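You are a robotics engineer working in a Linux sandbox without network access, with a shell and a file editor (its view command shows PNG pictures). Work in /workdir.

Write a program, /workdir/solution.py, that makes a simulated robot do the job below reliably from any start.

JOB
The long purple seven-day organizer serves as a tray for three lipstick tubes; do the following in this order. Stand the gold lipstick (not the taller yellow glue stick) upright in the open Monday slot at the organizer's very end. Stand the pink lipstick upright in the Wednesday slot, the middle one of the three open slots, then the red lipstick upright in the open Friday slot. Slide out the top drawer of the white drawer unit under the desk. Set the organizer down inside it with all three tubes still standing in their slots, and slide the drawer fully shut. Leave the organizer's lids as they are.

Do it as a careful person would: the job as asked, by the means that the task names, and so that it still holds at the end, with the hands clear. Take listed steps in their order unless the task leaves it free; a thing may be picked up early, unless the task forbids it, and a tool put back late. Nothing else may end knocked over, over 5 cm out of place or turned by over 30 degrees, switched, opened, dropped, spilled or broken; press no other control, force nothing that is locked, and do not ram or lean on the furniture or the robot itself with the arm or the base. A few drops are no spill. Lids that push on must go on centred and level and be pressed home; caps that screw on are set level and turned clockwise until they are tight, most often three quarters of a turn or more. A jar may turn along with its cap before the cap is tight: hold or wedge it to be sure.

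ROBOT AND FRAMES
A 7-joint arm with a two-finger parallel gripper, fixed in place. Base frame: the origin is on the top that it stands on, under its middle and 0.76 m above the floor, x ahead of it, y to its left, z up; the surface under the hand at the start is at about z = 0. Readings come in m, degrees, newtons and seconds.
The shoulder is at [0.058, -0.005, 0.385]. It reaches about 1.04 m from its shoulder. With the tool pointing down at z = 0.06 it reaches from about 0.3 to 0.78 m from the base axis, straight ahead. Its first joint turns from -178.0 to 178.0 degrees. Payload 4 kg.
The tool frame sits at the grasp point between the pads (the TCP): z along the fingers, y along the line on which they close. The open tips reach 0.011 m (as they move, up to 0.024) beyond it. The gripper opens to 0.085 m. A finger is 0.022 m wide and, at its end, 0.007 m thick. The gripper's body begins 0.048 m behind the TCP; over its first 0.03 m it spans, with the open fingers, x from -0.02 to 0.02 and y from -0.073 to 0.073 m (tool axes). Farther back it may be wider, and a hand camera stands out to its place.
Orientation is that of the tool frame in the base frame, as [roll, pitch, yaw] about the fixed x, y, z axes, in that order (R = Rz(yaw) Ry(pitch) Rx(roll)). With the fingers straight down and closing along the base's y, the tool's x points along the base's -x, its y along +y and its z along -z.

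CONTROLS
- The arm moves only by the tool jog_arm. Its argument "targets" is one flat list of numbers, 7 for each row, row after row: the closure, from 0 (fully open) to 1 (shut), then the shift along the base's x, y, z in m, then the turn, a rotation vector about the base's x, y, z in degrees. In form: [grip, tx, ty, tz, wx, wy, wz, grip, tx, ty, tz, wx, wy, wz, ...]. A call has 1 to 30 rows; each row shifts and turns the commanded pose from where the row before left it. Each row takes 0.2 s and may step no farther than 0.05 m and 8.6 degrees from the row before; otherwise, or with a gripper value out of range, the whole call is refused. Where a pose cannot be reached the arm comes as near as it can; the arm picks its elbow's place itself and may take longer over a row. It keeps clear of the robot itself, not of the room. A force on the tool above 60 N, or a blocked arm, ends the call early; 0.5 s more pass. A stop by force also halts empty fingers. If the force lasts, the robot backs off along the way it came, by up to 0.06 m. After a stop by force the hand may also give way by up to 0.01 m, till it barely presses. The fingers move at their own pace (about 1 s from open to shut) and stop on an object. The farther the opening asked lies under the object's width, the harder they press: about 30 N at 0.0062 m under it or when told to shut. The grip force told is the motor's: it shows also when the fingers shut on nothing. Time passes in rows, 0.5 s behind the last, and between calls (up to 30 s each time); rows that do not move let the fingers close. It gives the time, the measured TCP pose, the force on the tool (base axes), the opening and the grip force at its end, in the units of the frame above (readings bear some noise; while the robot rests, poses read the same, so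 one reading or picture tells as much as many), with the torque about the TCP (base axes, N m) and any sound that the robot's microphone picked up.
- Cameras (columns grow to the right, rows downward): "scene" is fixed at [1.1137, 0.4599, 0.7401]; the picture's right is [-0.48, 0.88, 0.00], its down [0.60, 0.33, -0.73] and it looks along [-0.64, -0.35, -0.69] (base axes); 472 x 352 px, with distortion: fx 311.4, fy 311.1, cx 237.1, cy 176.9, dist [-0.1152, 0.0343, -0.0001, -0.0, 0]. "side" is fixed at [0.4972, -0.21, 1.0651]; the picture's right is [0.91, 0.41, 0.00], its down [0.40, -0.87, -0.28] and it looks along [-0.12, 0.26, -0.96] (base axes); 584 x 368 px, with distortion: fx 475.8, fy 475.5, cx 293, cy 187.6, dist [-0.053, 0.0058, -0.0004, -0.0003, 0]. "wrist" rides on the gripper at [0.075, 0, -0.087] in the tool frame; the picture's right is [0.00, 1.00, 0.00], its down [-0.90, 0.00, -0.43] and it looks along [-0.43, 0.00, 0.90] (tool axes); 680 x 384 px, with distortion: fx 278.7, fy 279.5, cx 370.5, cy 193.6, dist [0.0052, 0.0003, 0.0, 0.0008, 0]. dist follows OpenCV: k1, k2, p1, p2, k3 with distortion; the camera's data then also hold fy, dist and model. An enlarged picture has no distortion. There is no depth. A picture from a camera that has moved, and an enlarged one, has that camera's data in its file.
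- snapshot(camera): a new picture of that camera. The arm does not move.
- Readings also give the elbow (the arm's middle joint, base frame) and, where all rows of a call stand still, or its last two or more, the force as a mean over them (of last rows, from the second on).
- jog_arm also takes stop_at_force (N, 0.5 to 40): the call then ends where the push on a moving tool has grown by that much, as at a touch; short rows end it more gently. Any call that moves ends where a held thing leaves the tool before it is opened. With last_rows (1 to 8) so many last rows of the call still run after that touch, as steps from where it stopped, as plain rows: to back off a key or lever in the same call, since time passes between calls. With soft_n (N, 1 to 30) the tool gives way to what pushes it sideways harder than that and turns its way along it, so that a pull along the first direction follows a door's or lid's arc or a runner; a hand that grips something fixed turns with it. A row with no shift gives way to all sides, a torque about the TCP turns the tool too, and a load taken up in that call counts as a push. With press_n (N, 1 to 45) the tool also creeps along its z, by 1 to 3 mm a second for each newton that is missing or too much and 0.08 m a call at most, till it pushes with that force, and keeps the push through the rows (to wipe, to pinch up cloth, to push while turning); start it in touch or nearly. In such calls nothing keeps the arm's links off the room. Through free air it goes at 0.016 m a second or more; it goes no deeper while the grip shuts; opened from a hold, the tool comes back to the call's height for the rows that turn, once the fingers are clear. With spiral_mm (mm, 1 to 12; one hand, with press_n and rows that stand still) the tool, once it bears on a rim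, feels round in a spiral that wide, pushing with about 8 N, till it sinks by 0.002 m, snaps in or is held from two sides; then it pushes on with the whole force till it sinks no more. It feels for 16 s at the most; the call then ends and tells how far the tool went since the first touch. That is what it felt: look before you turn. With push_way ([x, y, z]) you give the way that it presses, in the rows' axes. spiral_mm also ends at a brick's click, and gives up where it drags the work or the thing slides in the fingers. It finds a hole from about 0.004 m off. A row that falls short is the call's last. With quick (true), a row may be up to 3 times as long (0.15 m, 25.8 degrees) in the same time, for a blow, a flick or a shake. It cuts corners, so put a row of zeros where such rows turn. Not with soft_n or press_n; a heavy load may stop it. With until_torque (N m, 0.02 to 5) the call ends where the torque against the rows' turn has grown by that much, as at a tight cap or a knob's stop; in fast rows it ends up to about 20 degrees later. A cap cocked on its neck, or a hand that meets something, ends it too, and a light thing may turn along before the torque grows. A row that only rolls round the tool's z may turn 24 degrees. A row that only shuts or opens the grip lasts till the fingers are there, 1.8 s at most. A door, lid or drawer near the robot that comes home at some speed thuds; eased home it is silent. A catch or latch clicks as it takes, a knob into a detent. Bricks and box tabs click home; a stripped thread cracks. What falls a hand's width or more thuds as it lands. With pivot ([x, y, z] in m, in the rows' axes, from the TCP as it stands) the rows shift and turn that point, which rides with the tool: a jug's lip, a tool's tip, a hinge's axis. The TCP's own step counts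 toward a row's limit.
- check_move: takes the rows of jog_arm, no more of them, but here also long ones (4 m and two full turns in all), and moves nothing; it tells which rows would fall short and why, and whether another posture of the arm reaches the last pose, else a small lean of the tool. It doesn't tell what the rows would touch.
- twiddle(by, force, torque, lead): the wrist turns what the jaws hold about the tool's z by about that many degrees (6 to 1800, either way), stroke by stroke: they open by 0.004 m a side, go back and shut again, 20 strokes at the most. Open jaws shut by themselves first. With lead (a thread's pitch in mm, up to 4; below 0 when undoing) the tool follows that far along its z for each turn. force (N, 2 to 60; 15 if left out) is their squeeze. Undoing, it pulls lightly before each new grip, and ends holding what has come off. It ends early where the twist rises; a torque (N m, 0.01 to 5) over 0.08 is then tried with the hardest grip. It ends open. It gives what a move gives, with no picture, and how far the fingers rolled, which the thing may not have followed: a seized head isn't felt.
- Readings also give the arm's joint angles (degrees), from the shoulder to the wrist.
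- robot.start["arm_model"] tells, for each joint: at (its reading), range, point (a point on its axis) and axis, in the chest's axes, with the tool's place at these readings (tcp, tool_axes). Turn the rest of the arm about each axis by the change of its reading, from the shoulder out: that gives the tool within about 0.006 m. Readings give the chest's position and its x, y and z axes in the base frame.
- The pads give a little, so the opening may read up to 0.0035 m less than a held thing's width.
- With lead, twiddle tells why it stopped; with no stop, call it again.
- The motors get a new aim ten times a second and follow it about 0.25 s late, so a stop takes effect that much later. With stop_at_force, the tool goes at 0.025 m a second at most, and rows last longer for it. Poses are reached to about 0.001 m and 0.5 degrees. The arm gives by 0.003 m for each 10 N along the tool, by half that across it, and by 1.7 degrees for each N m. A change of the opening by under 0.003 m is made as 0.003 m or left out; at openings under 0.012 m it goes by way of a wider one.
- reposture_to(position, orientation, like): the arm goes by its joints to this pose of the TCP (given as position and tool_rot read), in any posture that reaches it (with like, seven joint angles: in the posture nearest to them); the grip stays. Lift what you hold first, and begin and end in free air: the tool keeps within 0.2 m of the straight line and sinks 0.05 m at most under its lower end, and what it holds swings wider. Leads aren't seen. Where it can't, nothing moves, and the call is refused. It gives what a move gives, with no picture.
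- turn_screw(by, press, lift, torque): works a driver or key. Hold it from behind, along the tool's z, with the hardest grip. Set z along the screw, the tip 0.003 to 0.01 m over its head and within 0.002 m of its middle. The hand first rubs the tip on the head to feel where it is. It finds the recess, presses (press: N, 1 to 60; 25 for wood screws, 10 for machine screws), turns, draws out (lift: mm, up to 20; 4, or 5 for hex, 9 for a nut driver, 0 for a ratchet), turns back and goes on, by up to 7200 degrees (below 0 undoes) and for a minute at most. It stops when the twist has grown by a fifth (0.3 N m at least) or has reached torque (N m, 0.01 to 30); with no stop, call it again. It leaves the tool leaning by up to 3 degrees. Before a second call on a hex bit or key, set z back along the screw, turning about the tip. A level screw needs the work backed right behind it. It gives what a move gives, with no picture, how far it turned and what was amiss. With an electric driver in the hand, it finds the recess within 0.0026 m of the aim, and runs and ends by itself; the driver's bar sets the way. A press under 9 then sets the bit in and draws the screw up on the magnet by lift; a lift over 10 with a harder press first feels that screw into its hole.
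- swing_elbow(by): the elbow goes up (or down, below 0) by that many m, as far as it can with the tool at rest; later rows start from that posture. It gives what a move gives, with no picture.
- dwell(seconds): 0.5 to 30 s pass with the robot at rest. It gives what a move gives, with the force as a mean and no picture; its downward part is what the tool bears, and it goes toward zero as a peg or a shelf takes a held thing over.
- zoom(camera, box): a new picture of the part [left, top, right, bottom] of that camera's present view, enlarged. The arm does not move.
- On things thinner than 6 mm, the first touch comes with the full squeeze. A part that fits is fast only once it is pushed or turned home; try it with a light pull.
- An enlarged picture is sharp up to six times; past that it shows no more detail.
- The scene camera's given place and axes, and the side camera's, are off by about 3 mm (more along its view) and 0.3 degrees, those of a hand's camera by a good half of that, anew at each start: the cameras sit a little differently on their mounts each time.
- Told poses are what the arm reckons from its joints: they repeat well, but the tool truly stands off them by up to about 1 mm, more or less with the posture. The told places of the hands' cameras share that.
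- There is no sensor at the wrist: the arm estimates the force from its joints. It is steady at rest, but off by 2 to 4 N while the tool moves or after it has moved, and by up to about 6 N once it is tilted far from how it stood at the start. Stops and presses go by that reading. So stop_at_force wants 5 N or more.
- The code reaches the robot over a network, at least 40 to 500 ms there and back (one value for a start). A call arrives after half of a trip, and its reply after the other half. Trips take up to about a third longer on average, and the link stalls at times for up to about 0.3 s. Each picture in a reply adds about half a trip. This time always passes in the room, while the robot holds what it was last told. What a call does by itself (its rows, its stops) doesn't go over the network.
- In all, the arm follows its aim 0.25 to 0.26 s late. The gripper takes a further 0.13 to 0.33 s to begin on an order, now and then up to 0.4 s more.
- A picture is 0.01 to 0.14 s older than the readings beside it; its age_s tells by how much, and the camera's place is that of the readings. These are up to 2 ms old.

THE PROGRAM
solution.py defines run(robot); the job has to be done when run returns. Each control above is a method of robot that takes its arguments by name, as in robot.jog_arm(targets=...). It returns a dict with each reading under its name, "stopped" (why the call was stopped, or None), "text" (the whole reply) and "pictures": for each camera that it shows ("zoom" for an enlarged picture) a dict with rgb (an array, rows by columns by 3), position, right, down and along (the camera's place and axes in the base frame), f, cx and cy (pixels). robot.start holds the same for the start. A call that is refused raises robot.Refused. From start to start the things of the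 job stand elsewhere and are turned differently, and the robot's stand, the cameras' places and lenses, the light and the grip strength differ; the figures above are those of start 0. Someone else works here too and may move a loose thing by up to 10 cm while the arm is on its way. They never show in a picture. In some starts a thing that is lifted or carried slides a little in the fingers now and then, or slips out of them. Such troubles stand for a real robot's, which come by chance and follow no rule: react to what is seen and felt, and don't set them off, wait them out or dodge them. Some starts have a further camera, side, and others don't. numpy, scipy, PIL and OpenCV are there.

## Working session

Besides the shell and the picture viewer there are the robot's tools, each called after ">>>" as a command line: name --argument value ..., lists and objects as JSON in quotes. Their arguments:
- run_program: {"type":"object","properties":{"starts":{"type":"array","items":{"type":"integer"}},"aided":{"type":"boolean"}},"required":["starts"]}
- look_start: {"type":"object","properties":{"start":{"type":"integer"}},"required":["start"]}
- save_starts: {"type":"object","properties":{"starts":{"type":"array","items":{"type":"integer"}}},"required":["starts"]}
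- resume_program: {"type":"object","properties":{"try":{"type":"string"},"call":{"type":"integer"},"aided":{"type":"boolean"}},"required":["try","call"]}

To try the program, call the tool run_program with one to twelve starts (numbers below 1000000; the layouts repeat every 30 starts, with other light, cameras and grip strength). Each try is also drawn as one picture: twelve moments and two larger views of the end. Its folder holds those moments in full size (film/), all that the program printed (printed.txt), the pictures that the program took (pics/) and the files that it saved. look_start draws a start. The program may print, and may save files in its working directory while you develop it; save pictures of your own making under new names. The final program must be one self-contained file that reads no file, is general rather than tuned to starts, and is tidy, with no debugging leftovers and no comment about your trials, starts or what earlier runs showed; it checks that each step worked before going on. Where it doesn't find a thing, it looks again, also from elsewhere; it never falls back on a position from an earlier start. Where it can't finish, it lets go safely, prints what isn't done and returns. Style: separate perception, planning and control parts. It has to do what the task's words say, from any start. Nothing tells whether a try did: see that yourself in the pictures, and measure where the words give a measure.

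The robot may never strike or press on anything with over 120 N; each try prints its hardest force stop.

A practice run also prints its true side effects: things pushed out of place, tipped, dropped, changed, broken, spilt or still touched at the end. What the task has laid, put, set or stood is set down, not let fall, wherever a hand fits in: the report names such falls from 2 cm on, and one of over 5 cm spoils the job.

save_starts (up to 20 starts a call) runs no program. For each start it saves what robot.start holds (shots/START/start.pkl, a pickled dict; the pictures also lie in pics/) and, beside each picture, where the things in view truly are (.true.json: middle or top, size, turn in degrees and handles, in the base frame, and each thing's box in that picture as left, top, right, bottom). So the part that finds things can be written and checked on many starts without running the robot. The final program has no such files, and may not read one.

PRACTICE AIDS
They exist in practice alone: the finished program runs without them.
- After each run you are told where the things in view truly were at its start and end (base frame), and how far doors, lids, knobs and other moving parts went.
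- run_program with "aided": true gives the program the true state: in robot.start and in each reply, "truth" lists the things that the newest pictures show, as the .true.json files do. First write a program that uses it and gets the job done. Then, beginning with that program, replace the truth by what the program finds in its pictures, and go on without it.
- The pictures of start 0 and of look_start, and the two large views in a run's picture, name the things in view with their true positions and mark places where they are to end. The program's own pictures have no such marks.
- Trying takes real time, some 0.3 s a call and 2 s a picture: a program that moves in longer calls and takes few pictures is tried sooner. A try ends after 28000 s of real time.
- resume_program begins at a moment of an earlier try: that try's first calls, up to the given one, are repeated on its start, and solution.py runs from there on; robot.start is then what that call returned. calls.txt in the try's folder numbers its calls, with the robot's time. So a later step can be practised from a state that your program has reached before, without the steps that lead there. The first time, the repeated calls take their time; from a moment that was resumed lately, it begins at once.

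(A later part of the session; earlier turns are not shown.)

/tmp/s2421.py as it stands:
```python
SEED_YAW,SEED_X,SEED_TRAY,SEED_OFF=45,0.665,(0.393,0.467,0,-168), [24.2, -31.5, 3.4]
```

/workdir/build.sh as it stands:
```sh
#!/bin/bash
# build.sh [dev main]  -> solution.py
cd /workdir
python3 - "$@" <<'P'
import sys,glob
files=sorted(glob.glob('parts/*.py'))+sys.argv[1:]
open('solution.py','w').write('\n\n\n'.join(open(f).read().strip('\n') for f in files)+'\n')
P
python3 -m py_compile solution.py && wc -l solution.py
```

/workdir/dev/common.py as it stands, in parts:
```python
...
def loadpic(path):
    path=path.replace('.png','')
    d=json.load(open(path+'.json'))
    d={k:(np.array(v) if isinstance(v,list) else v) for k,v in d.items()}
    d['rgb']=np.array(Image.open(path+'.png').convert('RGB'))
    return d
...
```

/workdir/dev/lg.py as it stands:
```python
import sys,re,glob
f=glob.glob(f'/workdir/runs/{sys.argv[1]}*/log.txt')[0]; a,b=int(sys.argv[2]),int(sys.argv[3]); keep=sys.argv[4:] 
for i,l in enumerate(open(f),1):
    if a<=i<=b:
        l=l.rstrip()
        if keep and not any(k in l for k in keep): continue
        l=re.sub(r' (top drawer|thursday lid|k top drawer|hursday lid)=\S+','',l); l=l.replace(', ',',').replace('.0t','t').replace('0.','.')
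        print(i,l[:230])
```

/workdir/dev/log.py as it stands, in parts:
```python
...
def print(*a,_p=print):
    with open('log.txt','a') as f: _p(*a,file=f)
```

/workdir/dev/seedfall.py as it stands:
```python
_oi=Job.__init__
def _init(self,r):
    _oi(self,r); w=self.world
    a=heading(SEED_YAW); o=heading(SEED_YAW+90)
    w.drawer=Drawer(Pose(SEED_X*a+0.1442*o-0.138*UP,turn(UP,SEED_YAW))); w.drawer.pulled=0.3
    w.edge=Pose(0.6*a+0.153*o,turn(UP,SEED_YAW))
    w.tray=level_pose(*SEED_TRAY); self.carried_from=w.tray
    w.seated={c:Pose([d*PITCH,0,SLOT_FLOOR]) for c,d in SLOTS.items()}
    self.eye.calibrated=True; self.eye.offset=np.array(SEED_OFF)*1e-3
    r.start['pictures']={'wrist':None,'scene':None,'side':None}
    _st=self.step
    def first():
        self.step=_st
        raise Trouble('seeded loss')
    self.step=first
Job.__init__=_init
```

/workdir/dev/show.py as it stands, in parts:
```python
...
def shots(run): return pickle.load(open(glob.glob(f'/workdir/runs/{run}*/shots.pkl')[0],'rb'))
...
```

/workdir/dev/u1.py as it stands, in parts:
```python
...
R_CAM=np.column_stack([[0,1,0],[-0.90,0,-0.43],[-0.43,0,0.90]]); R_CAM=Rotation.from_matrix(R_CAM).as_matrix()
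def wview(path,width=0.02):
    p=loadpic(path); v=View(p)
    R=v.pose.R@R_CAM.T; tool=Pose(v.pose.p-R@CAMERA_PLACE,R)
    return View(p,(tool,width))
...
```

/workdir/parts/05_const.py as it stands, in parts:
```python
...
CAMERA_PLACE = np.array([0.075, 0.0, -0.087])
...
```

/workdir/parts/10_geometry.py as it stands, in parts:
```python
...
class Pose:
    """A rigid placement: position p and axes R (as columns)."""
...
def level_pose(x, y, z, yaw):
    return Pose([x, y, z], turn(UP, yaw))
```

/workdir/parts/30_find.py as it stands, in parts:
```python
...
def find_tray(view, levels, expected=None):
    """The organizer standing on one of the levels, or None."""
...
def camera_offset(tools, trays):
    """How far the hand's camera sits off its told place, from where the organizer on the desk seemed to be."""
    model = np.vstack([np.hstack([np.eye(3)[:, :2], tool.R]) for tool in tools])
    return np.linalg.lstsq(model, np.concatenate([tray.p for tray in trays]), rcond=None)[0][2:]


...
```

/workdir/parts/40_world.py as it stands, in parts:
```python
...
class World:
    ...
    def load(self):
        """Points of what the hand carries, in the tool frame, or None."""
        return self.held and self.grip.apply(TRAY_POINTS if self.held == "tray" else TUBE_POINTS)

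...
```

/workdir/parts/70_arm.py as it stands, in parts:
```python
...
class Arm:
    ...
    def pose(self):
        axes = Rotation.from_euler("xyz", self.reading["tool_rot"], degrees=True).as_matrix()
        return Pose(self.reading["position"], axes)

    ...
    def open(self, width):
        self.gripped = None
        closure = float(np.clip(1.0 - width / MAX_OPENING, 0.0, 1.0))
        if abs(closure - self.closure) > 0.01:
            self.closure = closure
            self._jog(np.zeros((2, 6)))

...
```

```bash
cd /workdir && cat > dev/u5.py <<'E'
import sys; sys.path.insert(0,'/workdir/dev')
from u1 import *
for f in sorted(glob.glob('runs/071_start2421/pics/*_wrist.png'))[:7]: print('#',f[-13:],loadpic(f)['position'])
fs=[f for f in sorted(glob.glob('runs/071_start2421/pics/*_wrist.png'))[1:8] if 0.22<loadpic(f)['position'][2]<0.3][:2]
V=[wview(f) for f in fs]; T=[find_tray(v,[0.0],level_pose(0.393,0.467,0,-168)) for v in V]; print('#',[(t.p,t.yaw) for t in T])
tools=[Pose(v.pose.p-(v.pose.R@R_CAM.T)@CAMERA_PLACE,v.pose.R@R_CAM.T) for v in V]
print('SEED_YAW,SEED_X,SEED_TRAY,SEED_OFF=45,0.665,(0.393,0.467,0,-168),',(camera_offset(tools,T)*1e3).round(1).tolist())
E
python3 dev/u5.py | tee /tmp/s2421.py; cat > dev/shots.py <<'E'
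import sys,pickle,glob,cv2,numpy as np
from PIL import Image,ImageDraw
S=pickle.load(open(glob.glob(f'/workdir/runs/{sys.argv[1]}*/shots.pkl')[0],'rb')); I=[int(x) for x in sys.argv[2:]]
n=min(3,len(I)); W=Image.new('RGB',(510*n,288*((len(I)+n-1)//n)))
for k,i in enumerate(I):
    t=Image.fromarray(cv2.imdecode(S[i]['pic']['png'],1)).resize((510,288)); ImageDraw.Draw(t).text((4,4),f"{i} {S[i]['tag']}",fill=(0,0,255)); W.paste(t,(510*(k%n),288*(k//n)))
W.save('/tmp/shots.png')
E
python3 dev/shots.py 072 0 2 3; grep -m4 "PIC" runs/072_start2421/log.txt | cut -c1-260
```

```text
# 000_wrist.png [0.19   0.4305 0.4218]
# 010_wrist.png [0.2873 0.4983 0.4504]
# 013_wrist.png [0.4282 0.3544 0.4502]
# 015_wrist.png [0.235  0.28   0.4505]
# 022_wrist.png [0.382  0.5297 0.2369]
# 025_wrist.png [0.4574 0.4657 0.239 ]
# 032_wrist.png [0.3755 0.2785 0.2048]
# [(array([ 0.3929,  0.4663, -0.0031]), -167.48364923733413), (array([ 0.3918,  0.4659, -0.0034]), -167.54735163637557)]
SEED_YAW,SEED_X,SEED_TRAY,SEED_OFF=45,0.665,(0.393,0.467,0,-168), [-0.4, 0.7, 3.2]
  PIC 0  TRUE lips[0.324, 0.713, -0.196]y-133.0t90 lips[0.213, 0.684, -0.196]y-157.0t90 lips[0.248, 0.583, -0.196]y-134.0t90 pill[0.318, 0.607, -0.18]y-93.0t3 k top drawer=0.3004 thursday lid=20.1
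  PIC 1  TRUE lips[0.324, 0.713, -0.196]y-133.0t90 lips[0.213, 0.684, -0.196]y-157.0t90 lips[0.248, 0.583, -0.196]y-134.0t90 pill[0.318, 0.607, -0.18]y-93.0t3 k top drawer=0.3004
  PIC 2  TRUE lips[0.324, 0.713, -0.196]y-133.0t90 lips[0.213, 0.684, -0.196]y-157.0t90 lips[0.248, 0.583, -0.196]y-134.0t90 pill[0.318, 0.607, -0.18]y-93.0t3 k top drawer=0.3004 thursday lid=20.1
  PIC 3  TRUE lips[0.324, 0.713, -0.196]y-133.0t90 lips[0.213, 0.684, -0.196]y-157.0t90 lips[0.248, 0.583, -0.196]y-134.0t90 pill[0.318, 0.607, -0.18]y-93.0t3 k top drawer=0.3004 thursday lid=20.1
```

View /tmp/shots.png

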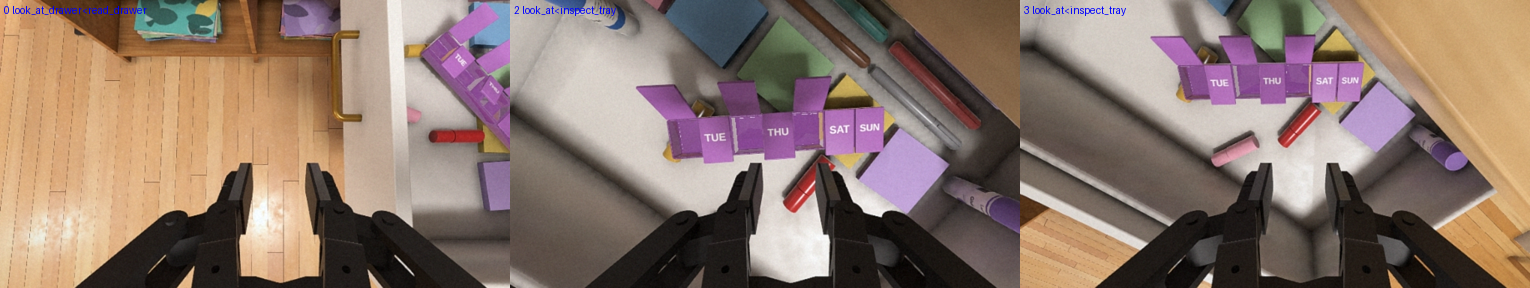

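```bash
cd /workdir && ./build.sh /tmp/s2421.py dev/seedfall.py dev/wrap.py
```

```text
1934 solution.py
```

>>> resume_program --try "071_start2421" --call 165 --aided true

```text
start 2421: the program ran to its end; ended at 403 s after 80 calls; force stops 0; side effects: lipstick tipped; lipstick tipped; gold lipstick tipped; pill week was dropped, not set down; pill organizer was let fall 17 cm into its place; picture: runs/073_start2421/film.png
truly, at the start (base frame, m): lipstick middle [0.311, 0.24, 0.033], turned 45.0 degrees; pill organizer Monday cell top [0.484, 0.487, 0.004], turned -168.0 degrees; lipstick middle [0.431, 0.346, 0.033], turned 45.0 degrees; pill organizer Wednesday cell top [0.424, 0.473, 0.004], turned -168.0 degrees; lipstick middle [0.233, 0.29, 0.033], turned 45.0 degrees; pill organizer Friday cell top [0.363, 0.46, 0.004], turned -168.0 degrees; desk top drawer middle [0.563, 0.378, -0.171], slid to 0.0 (shut 0.0, open 0.447); pill organizer middle [0.393, 0.467, 0.01], turned -168.0 degrees; pill organizer friday lid middle [0.37, 0.427, 0.039], turned to 125.0 degrees (shut 0.0, open 125.0); pill organizer sunday lid middle [0.302, 0.449, 0.022], turned to -0.0 degrees (shut 0.0, open 125.0); lipstick cap middle [0.233, 0.29, 0.052], turned 45.0 degrees; pill organizer saturday lid middle [0.332, 0.456, 0.022], turned to -0.0 degrees (shut 0.0, open 125.0); lipstick cap middle [0.431, 0.346, 0.052], turned 45.0 degrees; pill organizer wednesday lid middle [0.431, 0.44, 0.039], turned to 125.0 degrees (shut 0.0, open 125.0); pill organizer thursday lid middle [0.393, 0.47, 0.022], turned to -0.0 degrees (shut 0.0, open 125.0); lipstick cap middle [0.311, 0.24, 0.052], turned 45.0 degrees
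truly, at the end (base frame, m): lipstick middle [0.258, 0.779, -0.196], turned -133.0 degrees; pill organizer Monday cell top [0.256, 0.767, -0.181], turned -93.0 degrees; lipstick middle [0.146, 0.75, -0.196], turned -157.0 degrees; pill organizer Wednesday cell top [0.253, 0.705, -0.184], turned -93.0 degrees; lipstick middle [0.181, 0.649, -0.196], turned -134.0 degrees; pill organizer Friday cell top [0.25, 0.643, -0.187], turned -93.0 degrees; desk top drawer middle [0.284, 0.657, -0.171], slid to 0.3945 (shut 0.0, open 0.447); pill organizer middle [0.251, 0.674, -0.18], turned -93.0 degrees; desk pedestal drawer1 top [0.328, 0.613, -0.206], turned -135.0 degrees; lipstick cap middle [0.154, 0.733, -0.196], turned -157.0 degrees
truly, parts that move: desk top drawer slides from 0 (shut) to 447 (open) mm: 0 at the start, 0 to 394.5 on the way, 394.5 at the end; pill organizer friday lid turns from 0 (shut) to 125 (open) degrees: 125 at the start, 125 to 125 on the way, 125 at the end; pill organizer sunday lid turns from 0 (shut) to 125 (open) degrees: -0 at the start, -0 to -0 on the way, -0 at the end; pill organizer saturday lid turns from 0 (shut) to 125 (open) degrees: -0 at the start, -0 to -0 on the way, -0 at the end; pill organizer wednesday lid turns from 0 (shut) to 125 (open) degrees: 125 at the start, 125 to 125 on the way, 125 at the end; pill organizer thursday lid turns from 0 (shut) to 125 (open) degrees: -0 at the start, -0 to 20.1 on the way, 20.1 at the end; pill organizer tuesday lid turns from 0 (shut) to 125 (open) degrees: -0 at the start, -0 to -0 on the way, -0 at the end; pill organizer monday lid turns from 0 (shut) to 125 (open) degrees: 125 at the start, 125 to 125 on the way, 125 at the end
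Trouble: seeded loss
Trouble: the hand did not get to [-0.068  0.808  0.054]: it fell short
Trouble: the hand did not get to [-0.068  0.808  0.029]: it fell short
Trouble: the hand did not get to [-0.068  0.808  0.029]: it fell short
Trouble: the hand did not get to [-0.068  0.808  0.029]: it fell short
Trouble: the hand did not get to [-0.068  0.808  0.029]: it fell short
Trouble: the hand did not get to [-0.068  0.808  0.029]: it fell short
Trouble: the hand did not get to [-0.068  0.808  0.029]: it fell short
Trouble: the hand did not get to [-0.068  0.808  0.029]: it fell short
Trouble: the hand did not get to [-0.068  0.808  0.029]: it fell short
Trouble: the hand did not get to [-0.068  0.808  0.029]: it fell short
Not done: shutting the drawer on it.
```

```bash
cd /workdir && python3 dev/lg.py 073 1 75 find_ tube_in drawer_tr '##' | cut -c1-150; grep -n "read_drawer" runs/073_start2421/log.txt | sed -n 2,5p | cut -c1-260
```

```text
1 ## Trouble: seeded loss
6     drawer_travel  .3004 .4s
15     find_tray  None .9s
29     find_tray  ([316.1,607.9,-194.7] y-92.9 t.0) .8s
30     find_clutter  n=2017 .2s
44 ## Trouble: the hand did not get to [-.068  .808  .054]: it fell short
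48 ## Trouble: the hand did not get to [-.068  .808  .029]: it fell short
52 ## Trouble: the hand did not get to [-.068  .808  .029]: it fell short
56 ## Trouble: the hand did not get to [-.068  .808  .029]: it fell short
60 ## Trouble: the hand did not get to [-.068  .808  .029]: it fell short
64 ## Trouble: the hand did not get to [-.068  .808  .029]: it fell short
68 ## Trouble: the hand did not get to [-.068  .808  .029]: it fell short
72 ## Trouble: the hand did not get to [-.068  .808  .029]: it fell short
4:284 look_at_drawer<read_drawer 6 [-0.0006, 0.741, 0.0291] [180, -30, 45] F [0, 0, -1] w 0.0341 0 [108, 75, 9, 53, 28, 41, -82] 
43:350 look_at_drawer<read_drawer 5 [-0.0627, 0.8041, 0.0533] [-180, -30, 45] F [0, 0, 2] w 0.0461 0 [108, 94, -11, 3, 39, 71, -70] ['out of reach, approached as far as the arm can: row 5 (row 5: joint 4 ']
46:356 look_at_drawer<read_drawer 2 [-0.0674, 0.806, 0.1615] [-180, -30, 45] F [-1, 1, 0] w 0.0461 0 [108, 86, -14, 3, 42, 78, -67] 
47:357 look_at_drawer<read_drawer 6 [-0.0668, 0.8068, 0.1504] [-180, -30, 45] F [0, 0, -1] w 0.0461 0 [108, 86, -14, 3, 42, 77, -67] ['out of reach, approached as far as the arm can: row 2 (row 2: the arm ']
```

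```bash
cd /workdir && ls && ls parts dev old && cat build.sh && wc -l parts/* && diff -r parts old/parts_070
```

```text
__pycache__
build.sh
dev
mont.py
old
parts
pics
runs
shots
solution.py
start0
tab.py
dev:
c1.py
c2.py
cams.py
common.py
e1.py
e10.py
e11.py
e12.py
e13.py
e14.py
e15.py
e16.py
e17.py
e2.py
e3.py
e4.py
e5.py
e6.py
e7.py
e8.py
e9.py
ed.py
endview.py
ev.py
f1.py
fault.py
h1.py
lg.py
lip.py
lipf.py
log.py
m1.py
m2.py
m3.py
p1.py
pm.py
r1.py
r2.py
r3.py
s1.py
seed.py
seedfall.py
seedx.py
seq.py
sh.py
shots.py
show.py
starts.py
sv.py
t1.py
t10.py
t11.py
t12.py
t13.py
t14.py
t15.py
t16.py
t17.py
t18.py
t19.py
t2.py
t20.py
t21.py
t22.py
t23.py
t24.py
t25.py
t26.py
t27.py
t28.py
t29.py
t3.py
t30.py
t31.py
t4.py
t5.py
t6.py
t7.py
t8.py
t9.py
u1.py
u2.py
u3.py
u4.py
u5.py
viz.py
wrap.py

old:
50_kinematics.py
70_arm.py
70_arm_dev.py
parts_017
parts_020
parts_027
parts_030
parts_041
parts_054
parts_063
parts_066
parts_067
parts_070
solution_017.py
solution_020.py
solution_027.py
solution_030_wrap.py
solution_031.py
solution_041.py
solution_054.py
solution_063.py
solution_067.py
solution_070.py

parts:
00_head.py
05_const.py
10_geometry.py
15_shapes.py
20_camera.py
25_fit.py
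30_find.py
40_world.py
45_plan.py
70_arm.py
80_job.py
#!/bin/bash
# build.sh [dev main]  -> solution.py
cd /workdir
python3 - "$@" <<'P'
import sys,glob
files=sorted(glob.glob('parts/*.py'))+sys.argv[1:]
open('solution.py','w').write('\n\n\n'.join(open(f).read().strip('\n') for f in files)+'\n')
P
python3 -m py_compile solution.py && wc -l solution.py
   10 parts/00_head.py
   32 parts/05_const.py
  106 parts/10_geometry.py
   77 parts/15_shapes.py
   78 parts/20_camera.py
  110 parts/25_fit.py
  361 parts/30_find.py
  132 parts/40_world.py
  240 parts/45_plan.py
  143 parts/70_arm.py
  529 parts/80_job.py
 1818 total
diff -r parts/30_find.py old/parts_070/30_find.py
332c332
<     guesses = [shut.nudged([0, out, 0, 0, 0, 0]) for out in np.arange(0.0, 0.45, 0.004)]
---
>     guesses = [shut.nudged([0, out, 0, 0, 0, 0]) for out in np.arange(0.0, 0.4, 0.004)]
diff -r parts/45_plan.py old/parts_070/45_plan.py
74,77c74,75
<     for yaw, lean, height in itertools.product(yaws, leans, (0.24, 0.28, 0.34)):
<         eye = point + (0.065 - 0.005 * lean) * heading(yaw) + height * UP
<         tool, sight = camera_at(eye, yaw, lean), np.linspace(point, eye, 20)[4:]
<         behind_desk = np.mean(sight[:, 2] < room.ground(sight))
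---
>     for yaw, lean, height in itertools.product(yaws, leans, (0.24, 0.28)):
>         tool = camera_at(point + (0.065 - 0.005 * lean) * heading(yaw) + height * UP, yaw, lean)
79c77
<         options.append((effort + 20 * behind_desk + room.risk([tool], hand_boxes(MAX_OPENING)), tool))
---
>         options.append((effort + room.risk([tool], hand_boxes(MAX_OPENING)), tool))
diff -r parts/80_job.py old/parts_070/80_job.py
3c3
< HAND_OVER, WIDE_OPEN, WIDEST_OPEN = 0.145, 0.3, 0.42
---
> HAND_OVER, WIDE_OPEN = 0.145, 0.3
15d14
<         self.carried_from = None
94c93
<                 self.inspect_tube(colour, tube)
---
>                 self.inspect_tube(colour)
121c120
<         world, doubtful = self.world, {}
---
>         world = self.world
131,133c130
<                 doubtful[colour] = world.tray @ world.seated.pop(colour)
<         for colour, tube in doubtful.items():
<             self.inspect_tube(colour, tube)
---
>                 self.inspect_tube(colour)
136c133
<     def inspect_tube(self, colour, expected):
---
>     def inspect_tube(self, colour):
138c135,136
<         world, middle, views = self.world, tube_middle(expected), []
---
>         world, views = self.world, []
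>         middle = tube_middle(world.tubes()[colour])
387d384
<         self.carried_from = None
397,412d393
<     def fetch_tray(self):
<         """Bring the organizer back to the desk after a fall, first drawing it out from under the desk's edge."""
<         world, drawer = self.world, self.world.drawer
<         before = drawer.pulled
<         clearance = world.edge.local(world.tray.apply(TRAY_POINTS))[:, 1].min()
<         if clearance < 0.045:
<             self.slide_drawer(rim_grip, FRONT_THICKNESS, min(before + 0.06 - clearance, WIDEST_OPEN))
<             world.tray = world.tray.shifted((drawer.pulled - before) * drawer.out)
<             world.loose.clear()
<         self.straighten()
<         self.inspect_tray()
<         self.take_tray()
<         self.set_tray_down(self.carried_from)
<         if drawer.pulled > WIDE_OPEN + 0.02:
<             self.slide_drawer(rim_grip, FRONT_THICKNESS, WIDE_OPEN)
< 
455,457c436
<         if self.carried_from and world.stowed:
<             self.fetch_tray()
<         elif world.edge is None or len(world.tubes()) < len(SLOTS):
---
>         if world.edge is None or len(world.tubes()) < len(SLOTS):
468d446
<                 self.carried_from = world.tray
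```

```bash
cd /workdir && cat parts/80_job.py
```

```text
# ------------------------------------------------------------------ control: the job

HAND_OVER, WIDE_OPEN, WIDEST_OPEN = 0.145, 0.3, 0.42
MOST_LID_REPAIRS = 4


class Job:
    """The steps of the job. Each one checks its result and raises Trouble where it has gone wrong."""

    def __init__(self, robot):
        self.arm = Arm(robot)
        self.eye = Eye(robot, self.arm)
        self.world = World()
        self.done, self.lid_ajar, self.lid_repairs = False, False, 0
        self.carried_from = None

    # -- getting about

    def way_to(self, goal):
        return route(self.world.room(), self.arm.aim, goal, hand_boxes(self.arm.width, self.world.load()))

    def travel(self, goal, speed=0.2):
        if np.isinf(self.world.room().risk([goal], hand_boxes(self.arm.width))):
            raise Trouble(f"there is no room for the hand at {goal.p.round(3)}")
        for pose in self.way_to(goal):
            self.arm.go(pose, speed)

    def straighten(self):
        """Swing the empty hand away from the stand's post, lift it high up and give the arm its plain posture."""
        arm = self.arm
        for home, joints in home_poses(arm.aim.p):
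            swung = level_pose(0, 0, max(0.0, 0.25 - arm.aim.p[2]), bearing(home.p) - bearing(arm.aim.p)) @ arm.aim
            for goal in (swung, Pose(home.p, swung.R)):
                for pose in self.way_to(goal):
                    arm.move(pose)
            if arm.reposture(home, joints):
                return
        raise Trouble("the arm finds no way into its plain posture")

    def look_from(self, tool):
        self.travel(tool)
        return self.eye.look()

    def first_in_reach(self, tools, purpose, hover=0.0):
        """The first of the poses that the arm can get to, by way of a stop `hover` above it."""
        for tool in tools[:20]:
            if self.arm.reaches(*self.way_to(tool.shifted(hover * UP)), tool):
                return tool
        raise Trouble(f"there is no clear way to {purpose}")

    def look_at(self, point, yaws, leans=(0, 15, 30)):
        tools = close_views(self.world.room(), self.arm.aim, point, yaws, leans)
        return self.look_from(self.first_in_reach(tools, "a close look"))

    # -- keeping track of the things

    def places_to_search(self):
        world = self.world
        if world.tray:
            yield world.tray.p
        if world.drawer:
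            yield world.drawer.at(0, -0.15, 0)
        for view in self.eye.fixed_views():
            tray = find_tray(view, world.levels())
            if tray:
                yield tray.p
        for way in (20, 45, 0):
            yield 0.55 * heading(way)

    def survey(self):
        """Look from high up, at one place after another, until the organizer, the edge and the tubes are known."""
        world, found, all_views = self.world, None, []
        for focus in self.places_to_search():
            self.straighten()
            self.arm.open(0.02)
            views = [self.look_from(tool) for tool in lookouts(focus)]
            all_views += views
            found = next(filter(None, (find_tray(view, world.levels(), world.tray) for view in views)), found)
            world.tray = found or world.tray
            world.edge = world.edge or find_desk_edge(views, focus)
            for colour in world.waiting():
                tube, before = find_tube(views, colour, world.levels(), found), world.loose.get(colour)
                if tube and not (before and np.linalg.norm(tube_middle(tube) - tube_middle(before)) < 0.02):
                    world.loose[colour] = tube
            if found and world.edge and len(world.tubes()) == len(SLOTS):
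                break
        else:
            raise Trouble("not all of the things are in sight")
        known = placed(TRAY, found) + [piece for tube in world.tubes().values() for piece in placed(TUBE, tube)]
        world.clutter = find_clutter(all_views + list(self.eye.fixed_views()), found.p, known, world.edge)
        for colour, tube in list(world.loose.items()):
            world.note_tube(colour, tube)
            if colour in world.loose and not world.stands_free(tube):
                self.inspect_tube(colour, tube)

    def track_tray(self, view):
        """Note where the view shows the organizer; returns how far that is from where it was."""
        world = self.world
        tray = find_tray(view, world.levels(), world.tray)
        if tray is None:
            raise Trouble("the organizer is not where it was")
        distance, angle = world.tray.gap(tray)
        world.tray = tray
        return distance + np.radians(angle) * TRAY_HALF_LENGTH

    def calibrate(self):
        """Measure the hand camera's offset by seeing the organizer from two sides."""
        tools, trays = [], []
        for side in (50, -50):
            self.track_tray(self.look_at(self.world.tray.p, [bearing(self.world.tray.p) + side]))
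            tools.append(self.arm.pose)
            trays.append(self.world.tray)
        offset = camera_offset(tools, trays)
        if np.any(np.abs(offset) > [0.007, 0.006, 0.012]):
            raise Trouble("the organizer was not at the same place in two views")
        self.eye.offset, self.eye.calibrated = offset, True
        self.world.tray = trays[-1].shifted(-tools[-1].R @ offset)

    def inspect_tray(self):
        """Look at the organizer from near by, and note which tubes stand in their slots."""
        world, doubtful = self.world, {}
        for _ in range(3):
            view = self.look_at(world.tray.p, (world.tray.yaw + 90, world.tray.yaw - 90))
            if self.track_tray(view) < 0.03:
                break
        for colour in [colour for colour in SLOTS if colour not in world.loose]:
            tube = tube_in_slot(view, world.tray, colour)
            if tube:
                world.note_tube(colour, tube)
            elif colour in world.seated:
                doubtful[colour] = world.tray @ world.seated.pop(colour)
        for colour, tube in doubtful.items():
            self.inspect_tube(colour, tube)
        return view

    def inspect_tube(self, colour, expected):
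        """Measure a tube that may lie or lean from two sides, and tell its cap from its foot."""
        world, middle, views = self.world, tube_middle(expected), []
        world.forget_tube(colour)
        for side in (50, -50):
            view = self.look_at(middle - 0.03 * UP, bearing(middle) + side + np.array([0, 20, -20]), (0, 30))
            views.append(self.eye.zoom(view, middle, 0.13))
        tube = find_tube(views, colour, world.levels(), world.tray)
        if tube is None:
            raise Trouble(f"the {colour} tube is not where it was")
        if not world.stands_free(tube):
            tube = fit(views, TUBE, tube, colour, (0.003, 0.003, 0.003, 5, 5, 0), reach=0.003)
        world.note_tube(colour, cap_first(views[-1], tube, colour) if tube.tilt > 50 else tube)

    # -- the tubes

    def hover_over_tube(self, colour):
        """Bring the open hand over the tube, following it if it has been moved; returns the gripping pose."""
        world = self.world
        for _ in range(4):
            tube = world.loose[colour]
            openings = dict(tube_grips(world, colour))
            tool = self.first_in_reach(list(openings), f"the {colour} tube", 0.06)
            self.arm.open(openings[tool])
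            seen = follow_tube(self.look_from(tool.shifted(0.06 * UP)), colour, tube)
            if seen is None:
                break
            world.loose[colour] = seen
            if seen.gap(tube)[0] < 0.007:
                return tool.shifted(seen.p - tube.p)
        world.forget_tube(colour)
        raise Trouble(f"the {colour} tube is not where it was")

    def take_tube(self, colour):
        arm, world = self.arm, self.world
        tool = self.hover_over_tube(colour)
        tube = world.loose.pop(colour)
        arm.go(tool.shifted(0.05 * UP), 0.05)
        arm.go(tool, 0.025, stop_at_force=8)
        arm.grip(2 * TUBE_RADIUS, TUBE_SQUEEZE)
        world.held, world.grip = colour, arm.pose.inverse() @ tube
        world.grip.p[1] = 0.0
        arm.go(tool.shifted(0.04 * UP), 0.06)
        self.look_at_hold()

    def look_at_hold(self):
        """See whether the load has shifted between the fingers; returns the view."""
        view, tool, world = self.eye.look(), self.arm.pose, self.world
        expected = tool @ world.grip
        seen = held_tray(view, expected) if world.held == "tray" else held_tube(view, tool, world.held, expected)
        world.grip = tool.inverse() @ seen
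        return view

    def release_tube(self):
        """Let go of the tube and wipe the pads down along it, again if it comes up with one of them."""
        arm, world = self.arm, self.world
        rest, wiped = arm.pose @ world.grip, arm.aim.shifted(-0.004 * UP)
        arm.open(RELEASE_OPENING)
        for _ in range(3):
            arm.move(wiped, 0.012, stop_at_force=6)
            arm.go(wiped.shifted(0.035 * UP), 0.04)
            if not tube_clings(self.eye.look(), arm.pose, arm.width, world.held, world.grip, rest):
                break
        world.held = None
        arm.go(arm.aim.shifted(0.035 * UP), 0.06)

    def set_tube_aside(self):
        """Put the held tube on a free part of the desk."""
        arm, world = self.arm, self.world
        tool = self.first_in_reach(aside_poses(world.room(), world.edge, arm.aim, world.grip), "a free place", 0.04)
        self.travel(tool.shifted(0.04 * UP), 0.12)
        self.look_at_hold()
        colour, tube = world.held, arm.aim @ world.grip
        if tube.tilt < 50:
            arm.go(standing(arm.aim, world.grip, tube.p * [1, 1, 0] + 0.02 * UP), 0.05)
        arm.touch_down(0.05)
        tube = arm.pose @ world.grip
        self.release_tube()
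        world.loose[colour] = Pose(tube.p * [1, 1, 0]) if tube.tilt < 50 else tube

    def lower_tube(self, day, height):
        """Bring the held tube upright, with its foot at a height over the floor of a slot."""
        arm, world = self.arm, self.world
        arm.go(standing(arm.aim, world.grip, slot_floor(world.tray, day) + height * UP), 0.025, stop_at_force=8)

    def hover_over_slot(self, day):
        """Carry the held tube over its slot, following the organizer if it has been moved."""
        arm, world = self.arm, self.world
        for _ in range(4):
            tools = slot_poses(world.room(), arm.aim, world.grip, world.tray, day)
            tool = self.first_in_reach(tools, "the slot", 0.09)
            self.travel(tool.shifted(0.09 * UP), 0.12)
            if self.track_tray(self.look_at_hold()) < 0.01:
                self.lower_tube(day, 0.035)
                if self.track_tray(self.look_at_hold()) < 0.006:
                    return
        raise Trouble("the organizer does not stay in one place")

    def insert_tube(self, colour):
        arm, world, day = self.arm, self.world, SLOTS[colour]
        for _ in range(3):
            self.hover_over_slot(day)
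            self.lower_tube(day, 0.024)
            touched = arm.touch_down(0.05)
            self.track_tray(self.eye.look())
            tube = arm.pose @ world.grip
            if touched and foot_in_slot(world.tray, colour, tube):
                self.release_tube()
                world.note_tube(colour, Pose(tube.p))
                return
            arm.go(arm.aim.shifted(0.05 * UP), 0.05)
        raise Trouble(f"the {colour} tube does not go into its slot")

    def seat_tube(self, colour):
        """Stand a tube in its slot, or on the desk first if it needs a better grip or its turn has not come."""
        world = self.world
        world.unseat(colour)
        self.take_tube(colour)
        if world.strays() or colour != world.waiting()[0] or not is_firm_grip(world.grip):
            self.set_tube_aside()
            self.straighten()
            return
        self.insert_tube(colour)
        self.inspect_tray()
        if colour not in world.seated:
            raise Trouble(f"the {colour} tube is not standing in its slot")

    # -- the drawer

    def look_at_drawer(self, drawer, out):
        return self.look_from(drawer_view(self.world.room(), self.arm.width, drawer, out))

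    def find_drawer(self):
        world = self.world
        self.arm.open(MAX_OPENING)
        for tool in front_views(world.edge, world.tray.p):
            views = [self.look_from(tool)]
            handle = find_top_handle(views[0], world.edge)
            if handle:
                views.append(self.look_at_drawer(Drawer(handle), 0.1))
                for reach in (0.01, 0.004):
                    handle = fit(views, HANDLE, handle, "brass", (0.01, 0.01, 0.01, 0, 0, 2), reach)
                if drawer_travel(views[1], handle) is not None:
                    world.drawer = Drawer(handle)
                    return
        raise Trouble("the top drawer's handle is not in sight")

    def read_drawer(self):
        drawer = self.world.drawer
        for out in (0.08, 0.0):
            pulled = drawer_travel(self.look_at_drawer(drawer, out), drawer.shut)
            if pulled is not None:
                drawer.pulled = pulled
                return
        raise Trouble("the top drawer's handle is not in sight")

    def slide_drawer(self, way_in, width, target):
        """Grip the drawer and slide it until it stands out by `target`; the last bit home goes by feel."""
        arm, drawer = self.arm, self.world.drawer
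        far, near, grip = way_in(drawer)
        begin, way = drawer.pulled, np.sign(target - drawer.pulled)
        arm.open(width + 0.02)
        self.travel(far)
        arm.go(near, 0.12)
        try:
            arm.go(grip, 0.025, stop_at_force=8)
            arm.grip(width)
            start = arm.pose.p
            for speed in (0.05, 0.03):
                left = way * (max(target, 0.015) - drawer.pulled)
                if left > 0.003:
                    arm.move(arm.aim.shifted(way * left * drawer.out), speed, loaded=True)
                    arm.check_hold()
                    drawer.pulled = begin + (arm.pose.p - start) @ drawer.out
            if target == 0:
                arm.move(arm.aim.shifted(-0.06 * drawer.out), 0.012, loaded=True, stop_at_force=12)
                drawer.pulled = begin + (arm.pose.p - start) @ drawer.out
        finally:
            arm.move(arm.pose, 0.05)
            arm.open(width + 0.02)
            for pose, speed in zip(way_in(drawer)[1::-1], (0.05, 0.12)):
                arm.move(pose, speed)
        self.read_drawer()

    def open_drawer(self):
        """Start the drawer by its handle, then take it by its rim, which stays within reach."""
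        if self.world.drawer is None:
            self.find_drawer()
        drawer = self.world.drawer
        if drawer.pulled < HAND_OVER - 0.02:
            self.slide_drawer(handle_grip, 2 * HANDLE_RADIUS, HAND_OVER)
        if HAND_OVER - 0.02 <= drawer.pulled < WIDE_OPEN - 0.02:
            self.slide_drawer(rim_grip, FRONT_THICKNESS, WIDE_OPEN)
        if drawer.pulled < WIDE_OPEN - 0.02:
            raise Trouble("the drawer has not come out far enough")

    def close_drawer(self):
        drawer = self.world.drawer
        if drawer.pulled > HAND_OVER + 0.01:
            self.slide_drawer(rim_grip, FRONT_THICKNESS, HAND_OVER - 0.01)
        if drawer.pulled <= HAND_OVER + 0.01:
            self.slide_drawer(handle_grip, 2 * HANDLE_RADIUS, 0.0)
        if drawer.pulled > 0.003:
            raise Trouble("the drawer is not shut")

    # -- the organizer

    def find_spot(self):
        drawer = self.world.drawer
        view = self.look_at_drawer(drawer, -0.17)
        spots = ranked((20 * (1 - bareness(view, spot)) + 0.1 * k, spot) for k, spot in enumerate(drawer_spots(drawer)))
        if bareness(view, spots[0]) < 0.85:
            raise Trouble("there is no free place in the drawer")
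        return spots[0]

    def grip_tray(self, higher=0.0):
        """Close the fingers on the organizer's middle, following it if it has been moved; returns the pose."""
        arm, world = self.arm, self.world
        arm.open(TRAY_OPENING)
        for _ in range(4):
            tool = self.first_in_reach(tray_grips(world.room("tray"), world.tray), "the organizer", 0.09)
            if self.track_tray(self.look_from(tool.shifted(0.09 * UP))) < 0.006:
                break
        else:
            raise Trouble("the organizer does not stay in one place")
        tool = min(tray_grips(world.room("tray"), world.tray), key=lambda pose: pose.gap(tool)[1])
        arm.go(tool.shifted(0.085 * UP), 0.05)
        arm.go(tool.shifted(higher * UP), 0.025, stop_at_force=8)
        arm.grip(TRAY_GRIP_WIDTH)
        world.held, world.grip = "tray", arm.pose.inverse() @ world.tray
        return tool.shifted(higher * UP)

    def release_tray(self):
        self.world.held = None
        self.arm.open(TRAY_OPENING)
        self.arm.go(self.arm.aim.shifted(0.1 * UP), 0.06)

    def take_tray(self):
        tool, self.lid_repairs = self.grip_tray(), 0
        self.arm.go(tool.shifted(0.03 * UP), 0.04)
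        self.look_at_hold()
        sag, tip = (tool @ self.world.grip).gap(self.world.tray)
        if sag > 0.007 or tip > 6:
            raise Trouble("the organizer has slid in the fingers")

    def set_tray_down(self, spot):
        """Carry the held organizer to a place, either end first, and stand it there."""
        arm, world = self.arm, self.world
        ways = [spot.nudged([0, 0, 0.03, 0, 0, flip]) for flip in (0, 180)]
        above = min(ways, key=lambda pose: abs((pose @ world.grip.inverse()).roll))
        self.travel(above @ world.grip.inverse(), 0.08)
        self.carried_from = None
        self.look_at_hold()
        if (arm.pose @ world.grip).tilt > 3:
            arm.go(above @ world.grip.inverse(), 0.03)
        if not arm.touch_down(0.05):
            raise Trouble("the organizer found nothing to stand on")
        tray = arm.pose @ world.grip
        world.tray = level_pose(*tray.p[:2], spot.p[2], tray.yaw)
        self.release_tray()

    def fetch_tray(self):
        """Bring the organizer back to the desk after a fall, first drawing it out from under the desk's edge."""
        world, drawer = self.world, self.world.drawer
        before = drawer.pulled
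        clearance = world.edge.local(world.tray.apply(TRAY_POINTS))[:, 1].min()
        if clearance < 0.045:
            self.slide_drawer(rim_grip, FRONT_THICKNESS, min(before + 0.06 - clearance, WIDEST_OPEN))
            world.tray = world.tray.shifted((drawer.pulled - before) * drawer.out)
            world.loose.clear()
        self.straighten()
        self.inspect_tray()
        self.take_tray()
        self.set_tray_down(self.carried_from)
        if drawer.pulled > WIDE_OPEN + 0.02:
            self.slide_drawer(rim_grip, FRONT_THICKNESS, WIDE_OPEN)

    def lower_lid(self):
        arm = self.arm
        above, *sweep = lid_sweep(self.world.tray)
        arm.open(TRAY_OPENING)
        self.travel(above)
        for pose in sweep:
            if arm.move(pose, 0.015, stop_at_force=6):
                break
        arm.move(arm.aim.shifted(0.085 * UP), 0.05)

    def latch_lid(self):
        """Grip the organizer high up and let the fingers slide down it, which draws the lid's lip into its catch."""
        arm, start = self.arm, self.grip_tray(0.009).p
        for _ in range(16):
            arm.move(arm.aim.shifted(0.003 * pushing_way(start)), 0.015, loaded=True)
            if arm.pose.p[2] < start[2] - 0.0065 or arm.push[2] > 42:
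                break
        arm.move(arm.pose, 0.02)
        self.release_tray()

    def tray_is_in_order(self):
        """Check the tubes, and shut the Thursday lid again if the fingers have lifted it."""
        world = self.world
        while True:
            view = self.inspect_tray()
            if len(world.seated) < len(SLOTS):
                return False
            gaping = lid_angle(view, world.tray, THURSDAY, world.tubes().values()) > 11
            self.lid_ajar = gaping or lip_rise(view, world.tray, THURSDAY) > 0.0018
            if not self.lid_ajar or self.lid_repairs == MOST_LID_REPAIRS:
                return True
            self.lid_repairs += 1
            if gaping:
                self.lower_lid()
            else:
                self.latch_lid()

    # -- the whole

    def step(self):
        """Do what is next."""
        world = self.world
        if self.carried_from and world.stowed:
            self.fetch_tray()
        elif world.edge is None or len(world.tubes()) < len(SLOTS):
            self.survey()
        elif not self.eye.calibrated:
            self.calibrate()
        elif world.waiting():
            self.seat_tube(next_tube(world))
        elif not world.stowed:
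            self.open_drawer()
            spot = self.find_spot()
            self.straighten()
            if self.tray_is_in_order():
                self.carried_from = world.tray
                self.take_tray()
                self.set_tray_down(spot)
        elif world.drawer.pulled < WIDE_OPEN - 0.02 or self.tray_is_in_order():
            self.close_drawer()
            self.done = True

    def let_go(self):
        """Put down what the hand still holds, open it and lift it clear."""
        arm, world = self.arm, self.world
        arm.wait(1.0)
        if arm.holding:
            try:
                if world.held == "tray":
                    self.set_tray_down(world.tray)
                else:
                    self.set_tube_aside()
            except Trouble:
                if arm.holding:
                    arm.move(arm.aim.shifted(-0.3 * UP), 0.025, stop_at_force=6)
        opening = max(arm.width, (arm.gripped or 0.0) + 0.016)
        world.held = None
        arm.open(opening)
        arm.move(Pose([*arm.aim.p[:2], max(arm.aim.p[2], 0.16)], arm.aim.R), 0.06)

    def recover(self):
        self.let_go()
        if self.world.drawer:
            self.read_drawer()
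        self.straighten()
        if self.world.tray and not (self.world.stowed and self.world.drawer.pulled < WIDE_OPEN - 0.02):
            try:
                self.inspect_tray()
            except Trouble:
                self.survey()

    def undone(self):
        world = self.world
        steps = [f"standing the {colour} tube in its slot" for colour in world.waiting()]
        steps += [] if world.tray and world.stowed else ["putting the organizer in the drawer"]
        return ", ".join(steps + ["shutting the drawer on it"])


def run(robot):
    job, troubles, upset = Job(robot), 0, False
    for _ in range(40):
        try:
            if upset:
                job.recover()
            else:
                job.step()
            upset = False
        except (Trouble, robot.Refused) as trouble:
            print(f"Trouble: {trouble}")
            troubles, upset = troubles + 1, True
        if job.done:
            print("Not done: latching the Thursday lid again." if job.lid_ajar else "The job is done.")
            return
        if troubles > 10:
            break
    job.let_go()
    print(f"Not done: {job.undone()}.")
```

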